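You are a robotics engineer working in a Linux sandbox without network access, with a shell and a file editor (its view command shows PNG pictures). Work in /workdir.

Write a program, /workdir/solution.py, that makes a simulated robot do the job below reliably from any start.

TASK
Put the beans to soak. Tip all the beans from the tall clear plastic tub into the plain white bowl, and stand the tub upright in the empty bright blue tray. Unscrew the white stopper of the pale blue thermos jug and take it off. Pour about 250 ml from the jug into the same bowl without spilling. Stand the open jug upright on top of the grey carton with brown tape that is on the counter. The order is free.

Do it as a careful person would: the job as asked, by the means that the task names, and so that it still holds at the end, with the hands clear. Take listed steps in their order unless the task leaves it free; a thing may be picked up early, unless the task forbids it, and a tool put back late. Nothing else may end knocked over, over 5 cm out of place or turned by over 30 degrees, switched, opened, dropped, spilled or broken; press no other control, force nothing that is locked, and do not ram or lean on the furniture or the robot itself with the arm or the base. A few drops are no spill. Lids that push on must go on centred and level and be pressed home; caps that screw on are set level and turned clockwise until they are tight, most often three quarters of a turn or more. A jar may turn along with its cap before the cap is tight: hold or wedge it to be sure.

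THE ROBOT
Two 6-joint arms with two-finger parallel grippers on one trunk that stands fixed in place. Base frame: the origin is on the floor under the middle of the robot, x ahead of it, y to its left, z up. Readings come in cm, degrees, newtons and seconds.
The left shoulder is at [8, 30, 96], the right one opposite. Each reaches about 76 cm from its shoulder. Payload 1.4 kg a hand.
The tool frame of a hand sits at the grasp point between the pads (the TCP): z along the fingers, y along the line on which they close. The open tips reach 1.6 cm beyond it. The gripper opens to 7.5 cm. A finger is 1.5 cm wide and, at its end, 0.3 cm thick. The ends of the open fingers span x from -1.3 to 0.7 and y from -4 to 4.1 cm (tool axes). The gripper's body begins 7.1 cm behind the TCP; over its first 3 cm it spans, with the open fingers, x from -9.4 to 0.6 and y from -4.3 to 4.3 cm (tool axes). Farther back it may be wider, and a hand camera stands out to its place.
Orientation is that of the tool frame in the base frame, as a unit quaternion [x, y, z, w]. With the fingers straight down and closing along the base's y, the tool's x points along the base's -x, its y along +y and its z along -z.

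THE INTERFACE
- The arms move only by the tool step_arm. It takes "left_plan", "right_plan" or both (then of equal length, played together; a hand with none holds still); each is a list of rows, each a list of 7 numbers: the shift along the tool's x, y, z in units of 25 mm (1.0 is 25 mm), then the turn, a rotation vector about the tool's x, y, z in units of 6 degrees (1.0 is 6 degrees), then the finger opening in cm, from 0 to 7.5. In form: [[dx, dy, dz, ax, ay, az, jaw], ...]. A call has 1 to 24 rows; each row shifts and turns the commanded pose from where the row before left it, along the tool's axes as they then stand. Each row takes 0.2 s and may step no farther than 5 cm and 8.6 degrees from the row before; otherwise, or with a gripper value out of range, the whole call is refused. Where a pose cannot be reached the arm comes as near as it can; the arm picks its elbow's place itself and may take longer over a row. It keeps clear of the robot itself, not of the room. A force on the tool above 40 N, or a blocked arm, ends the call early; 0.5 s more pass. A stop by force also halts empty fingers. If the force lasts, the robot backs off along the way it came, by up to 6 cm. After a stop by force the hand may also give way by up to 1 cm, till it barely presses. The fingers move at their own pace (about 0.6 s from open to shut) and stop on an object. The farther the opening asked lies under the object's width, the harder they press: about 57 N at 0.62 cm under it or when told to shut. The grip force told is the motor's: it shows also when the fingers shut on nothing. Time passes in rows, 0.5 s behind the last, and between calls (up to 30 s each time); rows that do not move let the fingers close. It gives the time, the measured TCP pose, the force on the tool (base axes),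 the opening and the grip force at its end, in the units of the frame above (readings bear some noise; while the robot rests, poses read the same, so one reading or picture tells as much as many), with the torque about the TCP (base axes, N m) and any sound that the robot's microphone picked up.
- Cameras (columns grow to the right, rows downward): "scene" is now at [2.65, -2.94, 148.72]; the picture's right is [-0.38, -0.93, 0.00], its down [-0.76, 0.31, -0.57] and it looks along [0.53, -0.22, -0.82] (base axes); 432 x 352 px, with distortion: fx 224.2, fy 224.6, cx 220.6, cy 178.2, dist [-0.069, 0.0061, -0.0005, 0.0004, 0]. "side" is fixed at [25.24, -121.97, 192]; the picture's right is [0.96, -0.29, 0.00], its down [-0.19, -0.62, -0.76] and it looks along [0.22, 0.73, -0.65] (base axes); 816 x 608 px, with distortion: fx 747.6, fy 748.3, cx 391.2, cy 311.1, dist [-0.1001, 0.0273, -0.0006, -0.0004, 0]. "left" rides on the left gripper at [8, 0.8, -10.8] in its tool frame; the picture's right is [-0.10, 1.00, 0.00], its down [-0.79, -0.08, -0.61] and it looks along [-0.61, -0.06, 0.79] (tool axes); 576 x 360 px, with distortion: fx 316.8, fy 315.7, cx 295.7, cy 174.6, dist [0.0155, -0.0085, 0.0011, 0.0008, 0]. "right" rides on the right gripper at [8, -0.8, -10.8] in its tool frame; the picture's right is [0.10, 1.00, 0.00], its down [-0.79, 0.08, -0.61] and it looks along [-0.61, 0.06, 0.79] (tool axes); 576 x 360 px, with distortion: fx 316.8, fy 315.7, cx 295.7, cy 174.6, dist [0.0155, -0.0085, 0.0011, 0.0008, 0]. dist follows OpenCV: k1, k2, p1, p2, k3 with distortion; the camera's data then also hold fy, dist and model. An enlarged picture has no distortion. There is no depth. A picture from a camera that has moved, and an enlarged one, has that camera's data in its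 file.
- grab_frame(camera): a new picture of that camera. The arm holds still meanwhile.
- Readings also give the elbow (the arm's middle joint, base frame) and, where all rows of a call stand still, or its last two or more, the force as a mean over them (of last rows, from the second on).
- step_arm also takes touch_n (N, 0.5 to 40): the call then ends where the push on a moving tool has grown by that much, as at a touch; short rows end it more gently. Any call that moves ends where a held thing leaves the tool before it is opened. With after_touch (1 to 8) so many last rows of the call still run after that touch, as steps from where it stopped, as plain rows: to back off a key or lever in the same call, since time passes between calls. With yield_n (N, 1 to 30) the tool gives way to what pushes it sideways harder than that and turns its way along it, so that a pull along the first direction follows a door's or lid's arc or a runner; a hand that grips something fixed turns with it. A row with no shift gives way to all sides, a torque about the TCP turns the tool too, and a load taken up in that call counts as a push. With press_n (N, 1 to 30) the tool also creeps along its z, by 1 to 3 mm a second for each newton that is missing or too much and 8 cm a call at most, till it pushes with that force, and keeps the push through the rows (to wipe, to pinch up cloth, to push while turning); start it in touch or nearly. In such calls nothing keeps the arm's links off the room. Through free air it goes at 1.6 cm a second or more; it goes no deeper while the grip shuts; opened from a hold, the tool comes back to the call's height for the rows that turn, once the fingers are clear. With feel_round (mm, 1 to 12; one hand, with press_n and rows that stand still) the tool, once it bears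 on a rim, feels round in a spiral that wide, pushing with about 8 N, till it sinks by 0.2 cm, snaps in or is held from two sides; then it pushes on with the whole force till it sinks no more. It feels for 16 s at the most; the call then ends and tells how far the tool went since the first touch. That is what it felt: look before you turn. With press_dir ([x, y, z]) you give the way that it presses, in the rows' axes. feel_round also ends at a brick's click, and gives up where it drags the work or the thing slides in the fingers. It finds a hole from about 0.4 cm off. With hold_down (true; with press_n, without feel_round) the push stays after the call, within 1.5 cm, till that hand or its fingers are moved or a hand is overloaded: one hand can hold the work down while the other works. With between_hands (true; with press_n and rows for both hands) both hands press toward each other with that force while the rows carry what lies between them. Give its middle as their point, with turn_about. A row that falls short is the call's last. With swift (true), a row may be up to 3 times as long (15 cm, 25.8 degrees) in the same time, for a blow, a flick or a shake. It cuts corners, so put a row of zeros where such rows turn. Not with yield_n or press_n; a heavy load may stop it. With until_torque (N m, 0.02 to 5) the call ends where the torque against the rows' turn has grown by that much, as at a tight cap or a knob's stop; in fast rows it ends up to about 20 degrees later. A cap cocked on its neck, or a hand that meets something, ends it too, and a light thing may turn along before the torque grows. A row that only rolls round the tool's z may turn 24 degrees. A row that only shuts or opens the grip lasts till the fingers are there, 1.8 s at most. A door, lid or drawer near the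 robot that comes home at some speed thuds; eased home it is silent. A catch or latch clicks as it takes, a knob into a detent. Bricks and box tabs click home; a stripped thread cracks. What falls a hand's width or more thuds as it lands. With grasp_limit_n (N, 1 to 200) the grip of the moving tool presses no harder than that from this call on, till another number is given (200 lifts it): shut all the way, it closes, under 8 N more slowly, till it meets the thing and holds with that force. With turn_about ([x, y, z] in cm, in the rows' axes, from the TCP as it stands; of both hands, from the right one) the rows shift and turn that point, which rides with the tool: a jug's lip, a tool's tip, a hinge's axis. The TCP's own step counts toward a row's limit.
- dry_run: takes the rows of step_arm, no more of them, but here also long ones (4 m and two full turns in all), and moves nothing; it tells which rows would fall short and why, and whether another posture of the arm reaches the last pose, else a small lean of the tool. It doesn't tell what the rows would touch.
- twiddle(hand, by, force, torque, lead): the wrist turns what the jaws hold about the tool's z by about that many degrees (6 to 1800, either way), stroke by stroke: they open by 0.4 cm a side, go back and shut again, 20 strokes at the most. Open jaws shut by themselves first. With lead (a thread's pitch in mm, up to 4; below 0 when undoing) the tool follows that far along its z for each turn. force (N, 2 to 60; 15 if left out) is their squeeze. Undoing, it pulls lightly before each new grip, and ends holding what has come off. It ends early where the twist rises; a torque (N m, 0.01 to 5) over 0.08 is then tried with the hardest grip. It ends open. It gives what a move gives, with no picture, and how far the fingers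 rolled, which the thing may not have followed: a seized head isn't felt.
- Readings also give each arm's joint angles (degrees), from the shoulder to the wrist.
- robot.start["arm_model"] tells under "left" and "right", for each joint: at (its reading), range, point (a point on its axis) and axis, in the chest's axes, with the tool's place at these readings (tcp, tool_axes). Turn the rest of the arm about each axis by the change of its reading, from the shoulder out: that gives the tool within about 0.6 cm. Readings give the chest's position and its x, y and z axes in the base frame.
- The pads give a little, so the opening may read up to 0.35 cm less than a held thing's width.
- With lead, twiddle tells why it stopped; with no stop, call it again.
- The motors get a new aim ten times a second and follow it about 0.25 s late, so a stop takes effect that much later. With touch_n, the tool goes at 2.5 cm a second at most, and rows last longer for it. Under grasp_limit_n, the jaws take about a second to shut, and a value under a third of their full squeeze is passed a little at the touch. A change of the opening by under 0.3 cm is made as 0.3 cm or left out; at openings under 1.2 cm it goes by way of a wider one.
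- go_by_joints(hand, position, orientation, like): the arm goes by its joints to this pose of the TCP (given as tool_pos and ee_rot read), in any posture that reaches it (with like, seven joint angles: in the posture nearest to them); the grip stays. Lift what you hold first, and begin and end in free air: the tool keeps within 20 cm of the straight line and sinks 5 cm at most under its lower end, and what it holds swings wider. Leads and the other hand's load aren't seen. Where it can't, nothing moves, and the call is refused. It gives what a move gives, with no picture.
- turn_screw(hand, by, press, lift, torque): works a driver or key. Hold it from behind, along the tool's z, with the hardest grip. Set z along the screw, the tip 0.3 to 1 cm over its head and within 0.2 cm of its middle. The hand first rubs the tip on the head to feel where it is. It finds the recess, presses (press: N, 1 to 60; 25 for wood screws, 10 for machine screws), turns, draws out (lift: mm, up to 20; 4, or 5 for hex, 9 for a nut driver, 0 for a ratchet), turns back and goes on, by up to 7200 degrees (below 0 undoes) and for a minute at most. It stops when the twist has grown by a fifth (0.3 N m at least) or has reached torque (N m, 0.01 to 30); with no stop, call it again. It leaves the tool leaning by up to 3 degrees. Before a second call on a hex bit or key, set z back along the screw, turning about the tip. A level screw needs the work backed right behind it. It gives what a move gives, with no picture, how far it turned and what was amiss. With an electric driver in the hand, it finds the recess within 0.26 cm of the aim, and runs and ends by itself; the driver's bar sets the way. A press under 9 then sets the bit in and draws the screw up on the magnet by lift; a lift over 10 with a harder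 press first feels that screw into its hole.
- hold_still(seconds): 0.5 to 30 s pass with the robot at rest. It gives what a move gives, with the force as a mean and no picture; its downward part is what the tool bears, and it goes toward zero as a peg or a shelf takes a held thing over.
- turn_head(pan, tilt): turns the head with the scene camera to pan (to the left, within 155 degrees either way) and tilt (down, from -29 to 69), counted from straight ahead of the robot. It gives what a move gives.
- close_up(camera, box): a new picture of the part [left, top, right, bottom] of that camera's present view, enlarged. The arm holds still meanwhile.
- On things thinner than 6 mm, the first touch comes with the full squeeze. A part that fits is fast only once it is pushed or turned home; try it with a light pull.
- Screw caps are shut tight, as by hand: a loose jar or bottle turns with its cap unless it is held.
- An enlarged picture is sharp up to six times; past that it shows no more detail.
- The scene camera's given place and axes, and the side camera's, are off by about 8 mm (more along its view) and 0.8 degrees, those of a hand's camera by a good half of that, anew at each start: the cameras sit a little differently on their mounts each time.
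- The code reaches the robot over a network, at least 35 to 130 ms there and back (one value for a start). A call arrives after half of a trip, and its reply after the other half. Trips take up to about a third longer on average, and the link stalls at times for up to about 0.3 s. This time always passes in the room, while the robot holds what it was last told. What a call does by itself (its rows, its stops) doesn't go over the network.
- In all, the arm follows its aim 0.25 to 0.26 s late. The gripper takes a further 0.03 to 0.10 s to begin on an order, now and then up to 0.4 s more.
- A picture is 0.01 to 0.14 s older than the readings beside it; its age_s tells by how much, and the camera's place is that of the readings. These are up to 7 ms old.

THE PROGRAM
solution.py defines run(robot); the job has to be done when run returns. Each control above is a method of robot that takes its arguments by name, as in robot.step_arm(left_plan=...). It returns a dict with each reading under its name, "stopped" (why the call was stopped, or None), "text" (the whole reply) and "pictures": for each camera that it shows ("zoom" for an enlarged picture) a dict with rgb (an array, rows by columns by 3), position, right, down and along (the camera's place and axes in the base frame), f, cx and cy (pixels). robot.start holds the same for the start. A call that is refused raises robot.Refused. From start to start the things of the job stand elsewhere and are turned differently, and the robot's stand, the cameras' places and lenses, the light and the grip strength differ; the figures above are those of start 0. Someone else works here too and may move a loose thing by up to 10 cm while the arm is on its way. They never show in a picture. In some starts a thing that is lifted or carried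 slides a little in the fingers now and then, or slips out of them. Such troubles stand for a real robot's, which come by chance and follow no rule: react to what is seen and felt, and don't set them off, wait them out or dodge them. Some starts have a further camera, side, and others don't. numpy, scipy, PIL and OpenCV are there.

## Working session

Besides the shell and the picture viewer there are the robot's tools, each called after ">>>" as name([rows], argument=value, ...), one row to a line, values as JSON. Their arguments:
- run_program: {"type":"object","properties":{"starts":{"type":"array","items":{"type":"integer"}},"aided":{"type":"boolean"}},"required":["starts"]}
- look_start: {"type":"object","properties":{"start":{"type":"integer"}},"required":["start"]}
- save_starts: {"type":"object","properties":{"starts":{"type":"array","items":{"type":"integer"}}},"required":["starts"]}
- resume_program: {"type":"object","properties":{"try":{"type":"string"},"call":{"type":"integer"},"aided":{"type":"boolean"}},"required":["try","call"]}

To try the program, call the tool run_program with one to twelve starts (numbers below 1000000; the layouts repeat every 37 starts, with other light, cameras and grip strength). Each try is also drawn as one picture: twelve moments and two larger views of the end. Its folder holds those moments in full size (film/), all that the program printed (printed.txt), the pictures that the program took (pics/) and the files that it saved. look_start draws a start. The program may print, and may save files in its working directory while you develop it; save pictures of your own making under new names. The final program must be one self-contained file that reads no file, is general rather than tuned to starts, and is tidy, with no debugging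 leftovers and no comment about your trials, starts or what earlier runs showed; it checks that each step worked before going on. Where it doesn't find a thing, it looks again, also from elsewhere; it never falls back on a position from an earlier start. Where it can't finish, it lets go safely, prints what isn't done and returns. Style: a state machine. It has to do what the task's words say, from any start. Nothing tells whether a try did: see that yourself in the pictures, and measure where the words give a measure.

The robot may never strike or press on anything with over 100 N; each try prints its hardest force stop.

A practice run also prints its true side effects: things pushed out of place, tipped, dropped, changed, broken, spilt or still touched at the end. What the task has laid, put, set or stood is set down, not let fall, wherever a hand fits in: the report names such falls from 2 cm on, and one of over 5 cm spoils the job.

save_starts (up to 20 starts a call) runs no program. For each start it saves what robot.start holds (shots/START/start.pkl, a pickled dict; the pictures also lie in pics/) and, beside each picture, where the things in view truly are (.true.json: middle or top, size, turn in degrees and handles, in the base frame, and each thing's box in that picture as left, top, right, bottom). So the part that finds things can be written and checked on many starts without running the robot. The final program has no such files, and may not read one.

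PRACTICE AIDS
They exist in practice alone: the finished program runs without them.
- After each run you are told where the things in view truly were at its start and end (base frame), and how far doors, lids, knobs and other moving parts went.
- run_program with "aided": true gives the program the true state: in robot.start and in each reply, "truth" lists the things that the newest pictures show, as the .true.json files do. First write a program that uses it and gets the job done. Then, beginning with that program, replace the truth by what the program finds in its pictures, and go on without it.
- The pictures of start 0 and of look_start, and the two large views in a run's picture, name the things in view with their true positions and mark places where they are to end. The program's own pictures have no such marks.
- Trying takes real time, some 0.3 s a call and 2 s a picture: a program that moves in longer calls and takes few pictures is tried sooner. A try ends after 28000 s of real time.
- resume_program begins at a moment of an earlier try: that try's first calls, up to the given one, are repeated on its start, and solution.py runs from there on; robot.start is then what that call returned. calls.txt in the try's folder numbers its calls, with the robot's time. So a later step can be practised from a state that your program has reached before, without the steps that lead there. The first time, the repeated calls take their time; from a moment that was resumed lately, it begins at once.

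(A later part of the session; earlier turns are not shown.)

```bash
cd /workdir; cat src/10_head.py src/20_geometry.py src/30_room.py src/60_arm.py
```

```text
"""Put the beans to soak.

One hand turns the thermos jug by its stopper, if need be, and then holds it by its handle while the
other unscrews the stopper and sets it down. The jug is tilted until the head camera sees 250 ml in
the bowl, and is stood on the carton. Then the beans are tipped in and the tub is stood in the tray.

Lengths are in cm, angles in degrees, forces in newtons. Poses are 4 x 4 matrices in the base frame;
most functions take stacks of them, so that many ways to move are weighed at once.
"""
import math
from collections import Counter
from dataclasses import dataclass, replace

import cv2
import numpy as np
from scipy.spatial.transform import Rotation

COUNTER = 85.0
COUNTER_EDGE = 28.0

# Round things as (radius, height) profiles over their foot.
JUG_PROFILE = [(6.5, 0.0), (6.5, 17.0), (3.2, 21.7), (3.2, 24.2)]
JUG_LIP = (4.0, 0.0, 24.2)
HANDLE_REACH, HANDLE_RADIUS, HANDLE_LOW, HANDLE_HIGH = 11.65, 0.85, 6.5, 16.2
KNOB_RADIUS, KNOB_TOP = 1.8, 26.6
STOPPER_RADIUS, STOPPER_HEIGHT = 2.45, 4.6
TUB_PROFILE = [(3.1, 0.0), (3.8, 11.0)]
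BOWL_RADIUS, BOWL_HEIGHT = 9.5, 8.5
BOWL_INSIDE = [(3.1, 1.0), (4.3, 2.25), (6.25, 4.6), (7.6, 6.35), (9.15, 8.5)]
CARTON_SIZE, TAPE_WIDTH = (26.0, 16.0, 9.0), 4.8
TRAY_SIZE, TRAY_FLOOR = (24.3, 31.4, 7.5), (17.9, 25.0, 0.3)

WANTED_ML = 250.0


class Setback(Exception):
    """A step did not work out; the state machine decides what to try next."""


# ---------------------------------------------------------------- geometry

X, Y, Z = np.eye(3)


def vector(x, y, z):
    return np.stack(np.broadcast_arrays(x, y, z), -1).astype(float)


def heading(deg):
    return vector(np.cos(np.radians(deg)), np.sin(np.radians(deg)), 0.0)


def bearing(v):
    return np.degrees(np.arctan2(v[..., 1], v[..., 0]))


def wrap(deg):
    return (deg + 180.0) % 360.0 - 180.0


def length(v):
    return np.linalg.norm(v, axis=-1)


def dot(a, b):
    return np.sum(a * b, axis=-1)


def scaled(factor, v):
    return np.asarray(factor, float)[..., None] * v


def grid(*axes):
    """Every combination of the values, as one flat array for each axis."""
    return [a.ravel() for a in np.meshgrid(*axes, indexing="ij")]


def shift(v):
    v = np.asarray(v, float)
    pose = np.tile(np.eye(4), v.shape[:-1] + (1, 1))
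    pose[..., :3, 3] = v
    return pose


def twist(v):
    v = np.asarray(v, float)
    pose = np.tile(np.eye(4), v.shape[:-1] + (1, 1))
    turns = Rotation.from_rotvec(v.reshape(-1, 3), degrees=True).as_matrix()
    pose[..., :3, :3] = turns.reshape(v.shape[:-1] + (3, 3))
    return pose


def spin(axis, deg):
    return twist(scaled(deg, axis))


def about(point, turn):
    """The turn made about the point."""
    return shift(point) @ turn @ shift(np.negative(point))


def aim(point, yaw, pitch):
    """A tool pose with the fingers along yaw, pitch degrees downward, and the camera underneath."""
    return shift(point) @ spin(Z, yaw) @ spin(Y, 90.0 + np.asarray(pitch))


def origin(pose):
    return pose[..., :3, 3]


def rotvec(pose):
    turns = Rotation.from_matrix(pose[..., :3, :3].reshape(-1, 3, 3))
    return turns.as_rotvec(degrees=True).reshape(pose.shape[:-2] + (3,))


def inverse(pose):
    return np.linalg.inv(pose)


def carried(pose, points):
    """The points (n x 3) of a body that stands at each of the poses."""
    return points @ np.swapaxes(pose[..., :3, :3], -1, -2) + origin(pose)[..., None, :]


def placed(pose, point):
    return pose[..., :3, :3] @ point + origin(pose)


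def yaw_of(tool):
    return bearing(tool[..., :3, 1]) - 90.0


def tilt_of(pose):
    return np.degrees(np.arccos(np.clip(pose[..., 2, 2], -1.0, 1.0)))


def backed(tool, back, up=0.0):
    """The tool pose drawn back level, and raised."""
    return shift(scaled(up, Z) - scaled(back, heading(yaw_of(tool)))) @ tool


def blend(a, b, t):
    """Poses on the straight way from a to b, at the fractions t."""
    a, b = a[..., None, :, :], b[..., None, :, :]
    poses = a @ twist(scaled(t, rotvec(inverse(a) @ b)))
    poses[..., :3, 3] = origin(a) + scaled(t, origin(b) - origin(a))
    return poses


def fractions(n):
    return np.arange(1, n + 1) / n


def steps_between(a, b, cm, deg):
    return max(1, math.ceil(max(length(origin(b) - origin(a)) / cm, length(rotvec(inverse(a) @ b)) / deg)))


def ring(radius, height, n=12):
    return radius * heading(np.arange(n) * 360.0 / n) + height * Z


def disc(radius, height):
    return np.vstack([ring(r, height, round(40 * r)) for r in np.arange(0.2, radius, 0.15)])


def radius_at(profile, height):
    radii, heights = np.transpose(profile)
    return np.interp(height, heights, radii)


def skin(profile, spacing=3.0):
    """Points all over a round thing."""
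    top = profile[-1][1]
    heights = np.linspace(0.0, top, math.ceil(top / spacing) + 1)
    return np.vstack([ring(radius_at(profile, h), h, 8) for h in heights])


# ---------------------------------------------------------------- the things and the room they take

@dataclass
class Thing:
    """Where a thing's foot stands. The jug's yaw is the way its spout points, opposite the handle."""
    at: np.ndarray
    yaw: float = 0.0

    @property
    def pose(self):
        return shift(self.at) @ spin(Z, self.yaw)


def solid(middle, low, high, radius=0.0, half=(0.0, 0.0), yaw=0.0):
    """An upright box with rounded edges; with a radius alone, a cylinder."""
    return [middle[0], middle[1], low, high, radius, half[0], half[1], math.radians(yaw)]


def within(thing, size, point, inset=0.0):
    """Whether the point lies over a box of that size."""
    return bool((abs(placed(inverse(thing.pose), point)[:2]) < np.divide(size[:2], 2) - inset).all())


def solids_of(name, thing):
    at, foot, ahead = thing.at, thing.at[2], heading(thing.yaw)
    if name == "jug":
        return [solid(at, foot, foot + 19.0, 6.5), solid(at, foot, foot + 24.2, 4.5),
                solid(at, foot, foot + KNOB_TOP, STOPPER_RADIUS),
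                solid(at - 9.0 * ahead, foot + 5.6, foot + 17.1, HANDLE_RADIUS, (2.65, 0.0), thing.yaw)]
    if name == "carton":
        return [solid(at, foot, foot + CARTON_SIZE[2], half=np.divide(CARTON_SIZE[:2], 2), yaw=thing.yaw)]
    if name == "tray":
        walls = []
        for side in range(4):
            outer, inner, span = TRAY_SIZE[side % 2] / 2, TRAY_FLOOR[side % 2] / 2, TRAY_SIZE[1 - side % 2] / 2
            yaw = thing.yaw + 90.0 * side
            walls.append(solid(at + (0.75 * outer + 0.25 * inner) * heading(yaw), foot, foot + TRAY_SIZE[2],
                               half=((outer - inner) / 4, span), yaw=yaw))
        return walls
    radius, height = {"bowl": (BOWL_RADIUS, BOWL_HEIGHT), "tub": TUB_PROFILE[-1],
                      "stopper": (STOPPER_RADIUS, STOPPER_HEIGHT)}[name]
    return [solid(at, foot, foot + height, radius)]


def gap(points, solids):
    """How far each point is from the nearest of the solids; below zero inside one."""
    x, y, z = np.moveaxis(np.asarray(points, np.float32), -1, 0)
    nearest = np.full(x.shape, 99.0, np.float32)
    for mx, my, low, high, radius, hx, hy, yaw in np.asarray(solids, np.float32).reshape(-1, 8):
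        u = abs((x - mx) * np.cos(yaw) + (y - my) * np.sin(yaw)) - hx
        v = abs((y - my) * np.cos(yaw) - (x - mx) * np.sin(yaw)) - hy
        side = np.sqrt(np.maximum(u, 0) ** 2 + np.maximum(v, 0) ** 2) + np.minimum(np.maximum(u, v), 0) - radius
        over = np.maximum(low - z, z - high)
        away = np.sqrt(np.maximum(side, 0) ** 2 + np.maximum(over, 0) ** 2) + np.minimum(np.maximum(side, over), 0)
        nearest = np.minimum(nearest, away)
    return nearest


FURNITURE = [solid((70.0, 0.0), 0.0, COUNTER, half=(45.0, 150.0))]
TRUNK = [solid((3.0, 0.0), 0.0, 86.5, half=(12.5, 42.5)), solid((-5.0, 0.0), 0.0, 160.0, 3.0)]
ARM_BASES = [solid((6.0, y), 0.0, 100.0, 6.0) for y in (-30.0, 30.0)]

JUG_POINTS = np.vstack([skin(JUG_PROFILE), [JUG_LIP],
                        vector(*grid([-HANDLE_REACH - HANDLE_RADIUS, -9.0], [0.0], [5.6, 11.0, 17.1]))])
TUB_POINTS = skin(TUB_PROFILE)
STOPPER_POINTS = skin([(STOPPER_RADIUS, 0.0), (STOPPER_RADIUS, STOPPER_HEIGHT)])


def hand_points(jaw):
    """Points on the fingers, the gripper's body and the camera, in the tool frame."""
    half = jaw / 2
    outline = [(0.7, half + 0.3, 1.6), (-0.7, half + 0.3, 1.6), (0.7, half + 0.9, -1.5), (-3.3, half + 0.9, -1.5),
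               (0.7, half + 1.5, -4.3), (-5.8, half + 1.5, -4.3), (0.7, 4.3, -7.1), (-4.4, 4.3, -7.1),
               (-9.4, 4.3, -7.1), (0.7, 4.3, -10.1), (-4.4, 4.3, -10.1), (-9.4, 4.3, -10.1), (0.7, 1.4, -7.1),
               (9.7, 2.9, -9.5), (11.1, 2.9, -11.3), (7.8, 2.9, -13.9), (5.0, 2.0, -12.5)]
    return np.vstack([outline, np.multiply(outline, (1.0, -1.0, 1.0))])


@dataclass
class Load:
    """What a hand holds: the thing's pose in the tool frame, its points, its weight and where that acts."""
    name: str
    pose: np.ndarray
    points: np.ndarray
    weight: float = 0.0
    centre: tuple = (0.0, 0.0, 0.0)

    def tool_at(self, pose):
        return pose @ inverse(self.pose)


NO_LOAD = Load("", np.eye(4), np.zeros((0, 3)))


# ---------------------------------------------------------------- driving an arm

class Arm(Linkage):
    """Drives one arm, with poses as the head camera sees them.

    The bias is what the arm reads beyond that. Its joints are soft, so the command leads the goal by the
    load's sag and by a trim. Under the jug that lead is so long that step_arm takes the arm for blocked and
    lets it sink, so heavy loads go by short joint moves.
    """

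    def __init__(self, robot, hand):
        super().__init__(hand)
        self.robot = robot
        self.bias = np.zeros(3)
        self.read(robot.start)
        self.command = self.goal = self.pose
        self.trim = np.zeros(6)
        self.jaw = WIDE_JAW
        self.hold = None                # the part that the fingers are round
        self.load = NO_LOAD
        self.source = None              # the pose that the load was taken from
        self.home = aim((15.0, 62.0 * self.side, 112.0), 72.0 * self.side, 30.0)

    def read(self, reply):
        self.pose = shift(reply[f"{self.hand}_tool_pos"] - self.bias)
        self.pose[:3, :3] = Rotation.from_quat(reply[f"{self.hand}_ee_rot"]).as_matrix()
        self.opening, self.squeeze = reply[f"{self.hand}_opening"], reply[f"{self.hand}_finger_force"]
        if reply.get("stopped"):
            self.command = self.goal = self.pose
            raise Setback(f"the {self.hand} arm was {reply['stopped']}")

    def feel(self):
        self.read(self.robot.hold_still(seconds=0.5))

    @property
    def laden(self):
        """Whether the load is still between the fingers."""
        return bool(self.load.name) and self.opening > self.hold.openings[0]

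    @property
    def askew(self):
        """Whether the jug has swung too far in the grip on its handle to be of use."""
        swung = length(rotvec(handle_grasp(self, np.eye(4)) @ self.load.pose))
        return self.laden and self.hold is BY_HANDLE and swung > 25.0

    @property
    def held(self):
        """The pose of what the hand holds."""
        return self.pose @ self.load.pose

    @property
    def parked(self):
        return length(origin(self.goal) - origin(self.home)) < 1.0

    def correct(self, offset):
        """Take note that the hand is truly that far from where it was thought to be."""
        self.bias, self.root = self.bias - offset, self.root + offset
        self.pose, self.goal, self.command = shift(offset) @ np.stack([self.pose, self.goal, self.command])

    def lead(self, goals, share):
        """The joint angles to command for the goals, bearing that share of the load's weight."""
        q = self.solve(goals)
        return np.clip(q + self.load.weight * share * self.sag(q, self.load) + self.trim, JOINT_LOW, JOINT_HIGH)

    def hop(self, goal, share=1.0):
        """A short move by the joints. It also sets the command anew, which rows can only shift."""
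        q = self.lead(goal, share)
        command = self.place(q)[0]
        reply = self.robot.go_by_joints(hand=self.hand, position=(origin(command) + self.bias).tolist(),
                                        orientation=Rotation.from_matrix(command[:3, :3]).as_quat().tolist(),
                                        like=np.insert(q, 2, 0.0).tolist())
        self.command, self.goal = command, goal
        self.read(reply)

    def play(self, rows, **options):
        for first in range(0, len(rows), 24):
            self.read(self.robot.step_arm(**{f"{self.hand}_plan": rows[first:first + 24]}, **options))

    def follow(self, goals):
        """Go through the goals, one a row or one a hop."""
        if self.load.weight > HEAVY:
            for goal in goals:
                opening = self.opening
                self.hop(goal)
                if abs(self.opening - opening) > 0.5:
                    raise Setback(f"the {self.load.name} slips in the fingers")
            return
        rows = []
        for target in self.place(self.lead(np.asarray(goals), 1.0))[0]:
            for pose in blend(self.command, target, fractions(steps_between(self.command, target, 4.8, 8.4))):
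                step = inverse(self.command) @ pose
                rows.append([float(v) for v in (*origin(step) / 2.5, *rotvec(step) / 6.0, self.jaw)])
                self.command = pose
        self.goal = goals[-1]
        self.play(rows)

    def glide(self, goal, cm=1.5, deg=4.0):
        self.follow(blend(self.goal, goal, fractions(steps_between(self.goal, goal, cm, deg))))

    def unfold(self):
        """Leave the start for home by a way that rises before it turns, as the things are not known yet."""
        at = origin(self.pose)
        top = aim((at[0], at[1], 119.0), bearing(at - self.root), 35.0)
        raised = shift(max(COUNTER + 8.5 - at[2], 0.1) * Z) @ self.pose
        self.follow(np.concatenate([blend(self.pose, raised, fractions(3)), blend(raised, top, fractions(12)),
                                    self.sweep(top, shift(7.0 * Z) @ self.home, 14), [self.home]]))

    def travel(self, goal, solids):
        path = self.route(self.goal, goal, solids + FURNITURE, self.jaw, self.load)
        self.follow(path if 0.0 < self.load.weight <= HEAVY else path[::-2][::-1])

    def settle(self, within=0.3, tries=3):
        """Trim the command until the tool rests at its goal."""
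        for attempt in range(tries):
            miss = inverse(self.pose) @ self.goal
            if length(origin(miss)) < within and length(rotvec(miss)) < 5.0 * within:
                return
            if length(origin(miss)) < 3.0 or attempt:
                self.trim = np.clip(self.trim + 0.8 * (self.solve(self.goal) - self.solve(self.pose)), -2.5, 2.5)
            self.hop(self.goal)

    def relax(self, times=1):
        """Stop pushing against what the hand holds or touches."""
        self.trim = np.zeros(6)
        for _ in range(times):
            self.hop(self.pose)

    def set_jaw(self, jaw, squeeze=None):
        self.jaw = jaw
        self.play([[0.0] * 6 + [jaw]] * 3, grasp_limit_n=squeeze or self.hold.squeeze)

    def release(self):
        """Open the fingers. An order to widen them very little may be left out; a hard squeeze makes it longer."""
        for _ in range(4):
            self.set_jaw(self.hold.jaw)
            if self.squeeze < 5.0:
                return
            self.set_jaw(0.0, FULL_SQUEEZE)
        raise Setback(f"the {self.hand} hand does not let go")

    def check_grip(self):
        if self.askew or not self.hold.openings[0] < self.opening < self.hold.openings[1]:
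            raise Setback(f"the {self.hand} hand has no good grip")

    def lift(self, load, rise):
        """Take up a load and raise it."""
        self.load, self.source = load, self.pose @ load.pose
        for pose, share in zip(blend(self.goal, shift(rise * Z) @ self.goal, fractions(5)), fractions(5)):
            self.hop(pose, share)

    def weigh(self):
        """Find a heavy load's weight from how far the arm stays under its goal."""
        load = self.load
        give = np.radians(self.sag(self.solve(self.goal), load)) ** 2 @ STIFFNESS * 100.0
        for _ in range(5):
            wanted, reached = placed(np.stack([self.goal, self.pose]) @ load.pose, load.centre)[:, 2]
            if abs(wanted - reached) < 0.6:
                break
            load.weight = float(np.clip(load.weight + 0.8 * (wanted - reached) / give, 5.0, 15.0))
            self.hop(self.goal)

    def land(self, goal):
        """Lower the load on to what is under the goal, and take the hand's push and pull off it."""
        self.glide(shift(1.5 * Z) @ goal, 2.0)
        self.settle(0.5, 2)
        if self.load.weight > HEAVY:
            for share in 1.0 - fractions(10):
                self.hop(shift(1.5 * share * Z) @ goal, share)
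        else:
            for depth in (0.5, 1.3, 2.1, 2.9, 3.7):
                self.glide(shift(-depth * Z) @ goal, 0.4)
                if origin(self.pose)[2] - origin(self.goal)[2] > 1.2:
                    break
        self.load = replace(self.load, weight=0.0)
        self.relax(2)
```

```bash
cd /workdir; cat src/50_plans.py src/40_linkage.py
```

```text
# ---------------------------------------------------------------- plans for the single steps

KNOB_GRIP = KNOB_TOP - 0.8
BAR, HANDLE_PITCH = (-HANDLE_REACH, 0.0, 9.6), 12.0     # where and how the fingers take the jug's handle
HANDLE_JAW, WIDE_JAW = 5.0, 7.5
STAND_OFF = (9.0, 2.5)                                  # back and up from a grasp
FULL_SQUEEZE, HEAVY = 200.0, 4.0
JUG_WEIGHT, JUG_CENTRE = 13.0, (0.0, 0.0, 8.0)
TUB_WEIGHT, TUB_LIP = 1.5, (TUB_PROFILE[-1][0], 0.0, TUB_PROFILE[-1][1])
JUG_TILTS = np.arange(60.0, 111.0, 5.0)
TUB_TILTS = np.arange(35.0, 136.0, 10.0)


def stations(grasp, *steps):
    """The grasp and the poses that are drawn back and up from it by each of the steps."""
    return backed(grasp[..., None, :, :], *np.transpose([(0.0, 0.0), *steps]))


def reaching(grasp):
    return stations(grasp, (4.5, 0.0), STAND_OFF)


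def knob_grasp(foot, yaw, pitch):
    return aim(foot + KNOB_GRIP * Z, yaw, pitch) @ shift(0.3 * Z)


def handle_grasp(holder, jug):
    """The fingers take the upright bar of the handle from the side, with the jug towards the other arm."""
    return jug @ aim(BAR, 90.0 * holder.side, HANDLE_PITCH) @ shift(1.3 * Z)


def jug_load(jug, tool, weight=JUG_WEIGHT):
    return Load("jug", inverse(tool) @ jug, JUG_POINTS, weight, JUG_CENTRE)


def longest_run(fit):
    """Length and end of the longest run of True along the last axis."""
    runs = np.zeros(fit.shape, int)
    for k in range(fit.shape[-1]):
        runs[..., k] = (runs[..., k - 1] + 1) * fit[..., k]
    return runs.max(-1), runs.argmax(-1)


def hold_cost(holder, turner, at, yaw, solids):
    """How ill the jug stands there for one hand to hold and lift it, and for the other to unscrew it."""
    jug = shift(at) @ spin(Z, yaw)
    grasp = handle_grasp(holder, jug)
    cost = holder.cost(reaching(grasp), solids, HANDLE_JAW, margin=3.0, least=1.0)
    lifted = shift(scaled([1.0, 12.0], Z)) @ grasp[:, None]
    cost += holder.strain(lifted, jug_load(jug[0], grasp[0])).max(-1)
    turns = bearing(at - turner.root)[:, None] + np.arange(-60.0, 61.0, 5.0)
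    fit = turner.strain(knob_grasp(at[:, None], turns, 10.0)) < 0.5
    fit &= wrap(holder.side * (turns - yaw[:, None]) - 120.0) > 0
    stroke = 5.0 * (longest_run(fit)[0] - 1)
    return cost + np.where(stroke >= 50.0, 6.0 * shortfall(stroke, 90.0), np.inf)


def plan_jug_move(holder, turner, jug, solids, bare):
    """A way to carry the jug by its knob towards a good stand: the grasp and the jug's poses."""
    x, y, swing = grid(np.arange(COUNTER_EDGE + 8.0, 60.0, 2.0), jug.at[1] + np.arange(-36.0, 37.0, 2.0),
                       np.arange(-110.0, -59.0, 12.5))
    at = vector(x, y, COUNTER)
    yaw = bearing(at - holder.root) + holder.side * swing
    room = gap(carried(shift(at) @ spin(Z, yaw), JUG_POINTS), solids).min(-1)
    keep = (room > 2.5) & bare(at, 5.5)
    at, yaw = at[keep], yaw[keep]
    cost = hold_cost(holder, turner, at, yaw, solids) + shortfall(room[keep], 6.0) + length(at - jug.at) / 60.0
    turn = wrap(yaw - jug.yaw)
    at, turn, cost = np.vstack([at, at]), np.append(turn, turn - 360.0 * np.sign(turn)), np.tile(cost, 2)
    moves = np.maximum(np.ceil(abs(turn) / 110.0), 1.0)
    cost += 0.6 * moves + abs(turn) / 400.0
    t = np.linspace(0.0, 1.0, 11)
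    hung = replace(NO_LOAD, weight=JUG_WEIGHT)
    yaws, pitches = grid(bearing(jug.at - holder.root) + np.arange(-90.0, 91.0, 7.5), [20.0, 30.0])
    grasps = knob_grasp(jug.at, yaws, pitches)
    taking = holder.cost(reaching(grasps), solids + solids_of("jug", jug)[3:], WIDE_JAW)
    ways, totals = [], []
    for k in np.argsort(cost)[:min(500, np.isfinite(cost).sum())]:
        for lead in (1.0, 2.0):
            feet = jug.at + scaled(np.minimum(lead * t, 1.0), at[k] - jug.at)
            path = shift(feet) @ spin(Z, jug.yaw + turn[k] / moves[k] * t ** lead)
            rest = shift(feet[-1]) @ spin(Z, jug.yaw + turn[k] * np.linspace(1.0 / moves[k], 1.0, 11))
            room = gap(carried(np.concatenate([path, rest]), JUG_POINTS), solids).min(-1)
            if room.min() < min(2.5, room[0] - 0.3):
                continue
            tools = shift(2.0 * Z) @ path @ (inverse(jug.pose) @ grasps)[:, None]
            costs = taking + holder.cost(tools, solids, WIDE_JAW, hung) + holder.strain(backed(tools[:, -1], 5.0, 2.0))
            ways.append((grasps[np.argmin(costs)], path))
            totals.append(cost[k] + costs.min())
            if costs.min() < 1.5:
                return ways[-1]
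    return ways[cheapest(totals, "found no way to turn the jug's handle towards a hand")]


def plan_strokes(turner, foot, solids):
    """The pitch and the first and last yaw of the strokes on the knob."""
    pitches = np.array([20.0, 15.0, 10.0])
    yaws = bearing(foot - turner.root) + np.arange(-70.0, 71.0, 4.0)
    tools = knob_grasp(foot, yaws, pitches[:, None])
    paths = stations(tools, (3.0, 1.5), (0.0, 3.0))
    count, end = longest_run(turner.cost(paths, solids, WIDE_JAW, margin=4.0) < 0.5)
    best = int(np.argmax(np.minimum(count, 21)))
    if count[best] < 9:
        raise Setback("there is no room to turn the stopper")
    spare = max(count[best] - 23, 0) // 2
    return pitches[best], yaws[end[best] - count[best] + 1 + spare], yaws[end[best] - spare]


def plan_stopper_place(turner, load, solids, bare):
    """The tool pose that stands the stopper on a bare part of the counter, away from the work."""
    x, y, swing = grid(np.arange(COUNTER_EDGE + 7.0, 48.0, 4.0), turner.root[1] + np.arange(-40.0, 41.0, 4.0),
                       [-30.0, 0.0, 30.0])
    at = vector(x, y, COUNTER)
    room = gap(at + Z, solids)
    keep = (room > 6.0) & bare(at, 5.0)
    at, room = at[keep], room[keep]
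    tools = aim(at, bearing(at - turner.root) + swing[keep], 33.0)
    lowest = carried(tools @ load.pose, load.points)[..., 2].min(-1)
    tools = shift(scaled(COUNTER - lowest, Z)) @ tools
    paths = stations(tools, (0.0, 8.0), (4.0, 4.0))
    costs = turner.cost(paths, solids, WIDE_JAW, load, margin=5.0) + 2.0 * shortfall(room, 22.0)
    return tools[cheapest(costs + abs(at[:, 1] - turner.root[1]) / 200.0, "found no place for the stopper")]


def pouring(arm, load, lip, spot, yaw, roll, tilts, solids, jaw, margin):
    """Paths that tilt the held vessel towards each yaw with its lip over the spot, as low as is safe."""
    vessel = (shift(spot[:, None]) @ spin(Z, yaw[:, None]) @ spin(Y, tilts) @ shift(np.negative(lip))
              @ spin(Z, roll[:, None]))
    tools = load.tool_at(vessel)
    hopeful = np.isfinite(arm.strain(tools[:, len(tilts) // 2]))
    for _ in range(5):
        tools[hopeful, :, 2, 3] += np.maximum(margin - arm.clearance(tools[hopeful], solids, jaw, load), 0.0)
    return tools


def pour_options(holder, load, bowl, solids, eye):
    """Tool poses for the jug at each of JUG_TILTS, with costs; the head camera has to see into the bowl."""
    yaws = holder.side * np.arange(-180.0, -19.0, 5.0)
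    spots = bowl.at + (BOWL_HEIGHT + 4.0) * Z - 2.5 * heading(yaws)
    tools = pouring(holder, load, JUG_LIP, spots, yaws, 0.0 * yaws, JUG_TILTS, solids + FURNITURE, 2.0, 3.0)
    hidden = shortfall(abs(wrap(yaws + 180.0 - bearing(eye - bowl.at))), 100.0)
    fall = carried(tools @ load.pose, np.array([JUG_LIP]))[:, JUG_TILTS >= 70.0, 0, 2].mean(-1) - spots[:, 2]
    short = np.isinf(holder.strain(tools, load)).sum(-1)
    return tools, holder.cost(tools[:, JUG_TILTS <= 95.0], solids, 2.0, load) + 6.0 * hidden + fall / 5.0 + short


def carton_options(holder, load, carton, solids):
    """Tool poses that stand the jug on the carton, with costs that favour its middle."""
    u, v, swing = grid(np.arange(-6.0, 6.1, 1.5), [-1.0, 0.0, 1.0], np.arange(-130.0, -29.0, 10.0))
    at = carried(carton.pose, vector(u, v, CARTON_SIZE[2]))
    tools = load.tool_at(shift(at) @ spin(Z, bearing(at - holder.root) + holder.side * swing))
    return tools, (holder.strain(stations(tools, (0.0, 4.0)), load).max(-1)
                   + holder.cost(stations(tools, *BY_HANDLE.way_out), solids + FURNITURE, HANDLE_JAW, margin=2.5)
                   + (u / 7.0) ** 2 + (v / 1.5) ** 2)


def plan_righting(holder, load, near, solids, bare):
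    """Poses of a level hand, and of the jug in it, that set the jug on its foot's lowest edge and swing it upright."""
    hand = aim(np.zeros(3), 0.0, HANDLE_PITCH + 3.0)
    hung = hand @ load.pose
    edge = placed(hung, JUG_PROFILE[0][0] * heading(bearing(-hung[2, :3])))
    swings = about(edge, spin(heading(bearing(hung[:3, 2]) + 90.0), -tilt_of(hung) * np.linspace(0.0, 1.0, 7)))
    x, y, swing = grid(np.arange(COUNTER_EDGE + 8.0, 68.0, 3.0), near[1] + np.arange(-36.0, 37.0, 3.0),
                       np.arange(-90.0, 91.0, 15.0))
    at = vector(x, y, COUNTER)
    keep = (gap(at + Z, solids) > 9.0) & bare(at, 5.5)
    at, yaw = at[keep], bearing(at[keep] - holder.root) + swing[keep]
    stands = (shift(at) @ spin(Z, yaw) @ shift(-origin(swings[-1] @ hung)))[:, None]
    jugs, tools = stands @ swings @ hung, stands @ shift(origin(swings)) @ hand
    paths = np.concatenate([tools, stations(tools[:, -1], *BY_HANDLE.way_out)], 1)
    costs = holder.strain(stations(tools[:, 0], (0.0, 5.0)), load).max(-1) + length(at - near) / 40.0
    costs += holder.cost(paths, solids, HANDLE_JAW, margin=4.0)
    costs += np.minimum(holder.cost(reaching(handle_grasp(holder, jugs[:, -1])), solids, HANDLE_JAW), 20.0)
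    room = gap(carried(jugs[:, ::3], JUG_POINTS), solids).min((-2, -1))
    best = cheapest(costs + np.where(room > 1.0, 6.0 * shortfall(room, 6.0), np.inf), "found no place for the jug")
    return tools[best], jugs[best]


def tub_grasp(foot, yaw, pitch):
    """The fingers take the tub from the side, as low as the camera under them allows."""
    camera = -carried(aim(np.zeros(3), 0.0, pitch), hand_points(WIDE_JAW))[..., 2].min(-1)
    return aim(foot + scaled(np.maximum(camera + 1.2, 4.5), Z), yaw, pitch)


def tub_load(tub, tool, weight=TUB_WEIGHT):
    return Load("tub", inverse(tool) @ tub, TUB_POINTS, weight, (0.0, 0.0, 3.0))


def tipping_options(arm, load, bowl, solids):
    """Paths that tip the tub over the bowl, with their costs. The tub's yaw is that of the fingers."""
    swing, roll = grid(np.arange(-130.0, 131.0, 10.0), np.arange(-105.0, 106.0, 15.0))
    yaws = bearing(bowl.at - arm.root) + swing - roll
    spots = bowl.at + (BOWL_HEIGHT + 1.5) * Z - 1.5 * heading(yaws)
    tools = pouring(arm, load, TUB_LIP, spots, yaws, roll, TUB_TILTS, solids + FURNITURE, WIDE_JAW, 2.3)
    fall = carried(tools @ load.pose, load.points)[..., 2].min(-1)[:, TUB_TILTS >= 90.0].mean(-1) - spots[:, 2]
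    return tools, arm.cost(tools, solids + FURNITURE, WIDE_JAW, load, margin=1.5) + fall / 4.0 + abs(roll) / 200.0


def showing_options(arm, load, eye, solids):
    """Tool poses at which the head camera looks straight into the tub, with their costs."""
    x, y, z, yaw = grid([32.0, 40.0, 48.0], arm.side * np.array([0.0, 10.0, 20.0]), COUNTER + np.array([18.0, 26.0]),
                        arm.side * np.arange(-90.0, 1.0, 10.0))
    at = vector(x, y, z)
    way = scaled(1.0 / length(eye - at), eye - at)
    tools = load.tool_at(shift(at) @ spin(Z, bearing(way)) @ spin(Y, np.degrees(np.arccos(way[:, 2])))
                         @ spin(Z, yaw - bearing(way)))
    aside = length(np.cross(arm.links(arm.solve(tools)) - at[:, None], way[:, None])).min(-1)
    return tools, arm.cost(tools[:, None], solids + FURNITURE, WIDE_JAW, load, 6.0) + 6.0 * shortfall(aside, 14.0)


def tray_options(arm, load, tray, solids):
    """Paths from over the rim down to the tray's floor, with costs that count the way out. Leaning back adds reach."""
    u, v, swing, lean = grid(np.linspace(-1.0, 1.0, 11), np.linspace(-1.0, 1.0, 15), [-15.0, 0.0, 15.0],
                             [0.0, 4.0, 8.0, 12.0])
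    half = np.divide(TRAY_FLOOR[:2], 2) - TUB_PROFILE[0][0]
    at = carried(tray.pose, vector(u * half[0], v * half[1], TRAY_FLOOR[2]))
    wall = np.minimum((1 - abs(u)) * half[0], (1 - abs(v)) * half[1])
    leans = lean[:, None] + np.array([16.0, 6.0, 0.0])
    feet = at[:, None] + scaled(np.array([9.5, 4.0, 0.0]) + leans / 18.0, Z)
    paths = load.tool_at(shift(feet) @ spin(Z, (bearing(at - arm.root) + swing)[:, None]) @ spin(Y, -leans))
    paths[..., 2, 3] += np.maximum(COUNTER + 0.6 - carried(paths, hand_points(WIDE_JAW))[..., 2].min(-1), 0.0)
    whole = np.concatenate([paths[:, :-1], stations(paths[:, -1], *BY_SIDES.way_out)], 1)
    costs = arm.cost(whole, solids_of("tray", tray), WIDE_JAW, margin=2.0, least=0.2)
    fit = np.isfinite(costs)
    costs[fit] += 8.0 * shortfall(arm.clearance(whole[fit], solids, WIDE_JAW).min(-1), 5.5)
    return paths, costs + 2.0 * shortfall(wall, 3.5) + (lean / 8.0) ** 2


def plan_tub_grasp(arms, tub, uses, solids):
    """The arm and the grasp that are best for taking the tub and for all its uses (option functions)."""
    options, totals = [], []
    for arm in arms:
        for pitch in (23.0, 27.0, 32.0):
            grasps = tub_grasp(tub.at, bearing(tub.at - arm.root) + np.arange(-90.0, 91.0, 7.5), pitch)
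            paths = stations(grasps, (4.5, 0.0), STAND_OFF, (0.0, 6.0))
            costs = arm.cost(paths, solids, WIDE_JAW, margin=4.0, least=1.0)
            load = tub_load(shift(tub.at), tub_grasp(tub.at, 0.0, pitch))
            total = costs.min() + (32.0 - pitch) / 15.0
            for use in uses:
                total += use(arm, load)[1].min() if np.isfinite(total) else 0.0
            options.append((arm, grasps[np.argmin(costs)]))
            totals.append(total)
    return options[cheapest(totals, "found no grasp on the tub")]


# ---------------------------------------------------------------- the arm's build, and planning with it

UPPER_ARM, FOREARM, FOREARM_BEND, WRIST, HAND, CRANK = 26.4, 25.22, 13.76, 7.42, 16.6, 4.45
JOINT_LOW = np.array([-148.0, -88.0, FOREARM_BEND + 6.0, -88.0, 2.0, -118.0])
JOINT_HIGH = np.array([173.0, 118.0, 175.0, 88.0, 178.0, 118.0])
STIFFNESS = np.array([80.0, 80.0, 80.0, 12.0, 12.0, 12.0])     # N m per radian
LINK_RADIUS = 3.5


def shortfall(value, wanted):
    return np.maximum(1.0 - value / wanted, 0.0) ** 2


class Linkage:
    """Kinematics of one arm, and the cost of moving it through given poses."""

    def __init__(self, hand):
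        self.hand = hand
        self.side = 1.0 if hand == "left" else -1.0
        self.root = np.array([6.0, 30.0 * self.side, 96.0])

    def solve(self, tool):
        """Joint angles for tool poses; out of reach, the elbow comes out a little beyond its limit."""
        x, z = tool[..., :3, 0], tool[..., :3, 2]
        hub = origin(tool) - HAND * z - CRANK * x - self.root
        yaw = bearing(hub)
        out, across = heading(yaw), heading(yaw + 90.0)
        pitch = (np.arctan2(dot(z, out), z[..., 2]) + np.pi / 2) % (2 * np.pi) - np.pi / 2
        far, high = dot(hub, out) - 2.0 - WRIST * np.sin(pitch), hub[..., 2] - WRIST * np.cos(pitch)
        fold = np.clip((far ** 2 + high ** 2 - UPPER_ARM ** 2 - FOREARM ** 2) / (2 * UPPER_ARM * FOREARM), -1, 0.9946)
        bend = np.arccos(fold)
        lean = np.arctan2(far, high) - np.arctan2(FOREARM * np.sin(bend), UPPER_ARM + FOREARM * fold)
        level = np.cross(across, scaled(np.sin(pitch), out) + scaled(np.cos(pitch), Z))
        roll = np.degrees(np.arctan2(dot(np.cross(level, x), z), dot(level, x)))
        swing = np.degrees(np.arcsin(np.clip(dot(z, across), -1, 1)))
        shoulder, elbow = np.degrees(lean), np.degrees(bend) + FOREARM_BEND
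        return np.stack([-self.side * yaw, shoulder, elbow, wrap(np.degrees(pitch) - shoulder - elbow),
                         90.0 + self.side * swing, -self.side * roll], -1)

    def place(self, q):
        """The tool's pose at these joint angles, with a point on each joint's axis and the axis itself."""
        q = np.moveaxis(q, -1, 0)
        plane = spin(Z, -self.side * q[0])
        out, across = plane[..., :3, 0], plane[..., :3, 1]

        def along(deg):
            return scaled(np.sin(np.radians(deg)), out) + scaled(np.cos(np.radians(deg)), Z)

        shoulder = self.root + 2.0 * out
        elbow = shoulder + UPPER_ARM * along(q[1])
        wrist = elbow + FOREARM * along(q[1] + q[2] - FOREARM_BEND)
        hub = wrist + WRIST * along(q[1] + q[2] + q[3])
        link = shift(hub) @ plane @ spin(Y, q[1] + q[2] + q[3])
        tool = link @ spin(X, -self.side * (q[4] - 90.0)) @ spin(Z, -self.side * q[5]) @ shift((CRANK, 0.0, HAND))
        points = np.stack(np.broadcast_arrays(self.root, shoulder, elbow, wrist, hub, hub), -2)
        axes = np.stack(np.broadcast_arrays(-self.side * Z, across, across, across, -self.side * link[..., :3, 0],
                                            -self.side * tool[..., :3, 2]), -2)
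        return tool, points, axes

    def sag(self, q, load):
        """How far the soft joints give under each newton of the load's weight."""
        tool, points, axes = self.place(q)
        centre = carried(tool @ load.pose, np.array([load.centre]))
        return np.degrees(dot(axes, np.cross((centre - points) / 100.0, Z)) / STIFFNESS)

    def links(self, q):
        """Middles of the balls that enclose the arm from the elbow to the gripper's body."""
        tool, points, axes = self.place(q)
        elbow, wrist, hub = points[..., 2, :], points[..., 3, :], points[..., 4, :]
        motor = hub + 6.0 * self.side * axes[..., 4, :]
        forearm = [elbow + t * (wrist - elbow) for t in np.linspace(0.0, 1.0, 5)]
        return np.stack(forearm + [hub, motor, hub + 4.0 * tool[..., :3, 2]], -2)

    def as_solids(self, tool, jaw):
        balls = [(p, LINK_RADIUS) for p in self.links(self.solve(tool))]
        balls += [(p, 1.0) for p in carried(tool, hand_points(jaw))]
        return [solid(p, p[2] - r, p[2] + r, r) for p, r in balls]

    def clearance(self, tools, solids, jaw, load=NO_LOAD):
        """The least gap of arm, hand and load from the solids, at each pose."""
        points = np.vstack([hand_points(jaw), carried(load.pose, load.points)])
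        hand = gap(carried(tools, points), solids + TRUNK + ARM_BASES).min(-1)
        return np.minimum(hand, gap(self.links(self.solve(tools)), solids + TRUNK).min(-1) - LINK_RADIUS)

    def strain(self, tools, load=NO_LOAD):
        """A cost for each pose: zero in comfort, 1 at a joint's limit, infinite beyond."""
        q = self.solve(tools)
        sag = self.sag(q, load) * load.weight if load.weight else np.zeros(6)
        slack = np.minimum(np.minimum(q, q + sag) - JOINT_LOW, JOINT_HIGH - np.maximum(q, q + sag)).min(-1)
        spare_reach = (UPPER_ARM + FOREARM) * (1.0 - np.cos(np.radians(q[..., 2] - FOREARM_BEND) / 2))
        return np.where(slack > 0, np.maximum(shortfall(slack, 18.0), shortfall(spare_reach, 3.0)), np.inf)

    def cost(self, paths, solids, jaw, load=NO_LOAD, margin=3.0, least=0.5):
        """A cost for each path (a row of tool poses): its worst strain and its narrowest gap."""
        cost = self.strain(paths, load).max(-1)
        fit = np.isfinite(cost)
        if fit.any():
            room = self.clearance(paths[fit], solids, jaw, load).min(-1)
            cost[fit] += np.where(room > least, 2.0 * shortfall(room, margin), np.inf)
        return cost

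    def sweep(self, a, b, n):
        """Poses from a to b that swing round the arm's root."""
        turns = [bearing(origin(pose) - self.root) for pose in (a, b)]
        flat = [spin(Z, -turn) @ shift(-self.root) @ pose for turn, pose in zip(turns, (a, b))]
        t = fractions(n)
        return shift(self.root) @ spin(Z, scaled(turns[0], 1 - t) + scaled(turns[1], t)) @ blend(*flat, t)

    def route(self, a, b, solids, jaw, load=NO_LOAD):
        """A clear way from a to b: up and in as far as needed, across, and out and down."""
        def detours(pose):
            rise, draw = grid([0.0, 3.0, 7.0, 12.0, 18.0, 26.0], [0.0, 8.0, 18.0])
            return shift(scaled(rise, Z) - scaled(draw, heading(bearing(origin(pose) - self.root)))) @ pose

        def toll(legs, least):
            strain = self.strain(legs, load).max(-1)
            room = self.clearance(legs, solids, jaw, load)
            way = length(np.diff(origin(legs), axis=-2)).sum(-1)
            narrow = 6.0 * shortfall(room, 5.0).mean(-1) + 4.0 * shortfall(room.min(-1), 4.0)
            return strain + way / 40.0 + np.where(room.min(-1) > least, narrow, np.inf)

        least = np.minimum(self.clearance(np.stack([a, b]), solids, jaw, load) - 0.4, 1.5)
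        first, last = detours(a), detours(b)
        leave, arrive = toll(self.sweep(a, first, 5), least[0]), toll(self.sweep(b, last, 5), least[1])
        i, j = grid(np.flatnonzero(np.isfinite(leave)), np.flatnonzero(np.isfinite(arrive)))
        costs = leave[i] + arrive[j] + toll(self.sweep(first[i], last[j], 14), least.min()) if len(i) else []
        best = cheapest(costs, f"no clear way for the {self.hand} arm")
        stops = [a, first[i[best]], last[j[best]], b]
        return np.concatenate([self.sweep(p, q, steps_between(p, q, 2.0, 4.0)) for p, q in zip(stops, stops[1:])])


def cheapest(costs, complaint):
    if not np.isfinite(costs).any():
        raise Setback(complaint)
    return int(np.argmin(costs))
```

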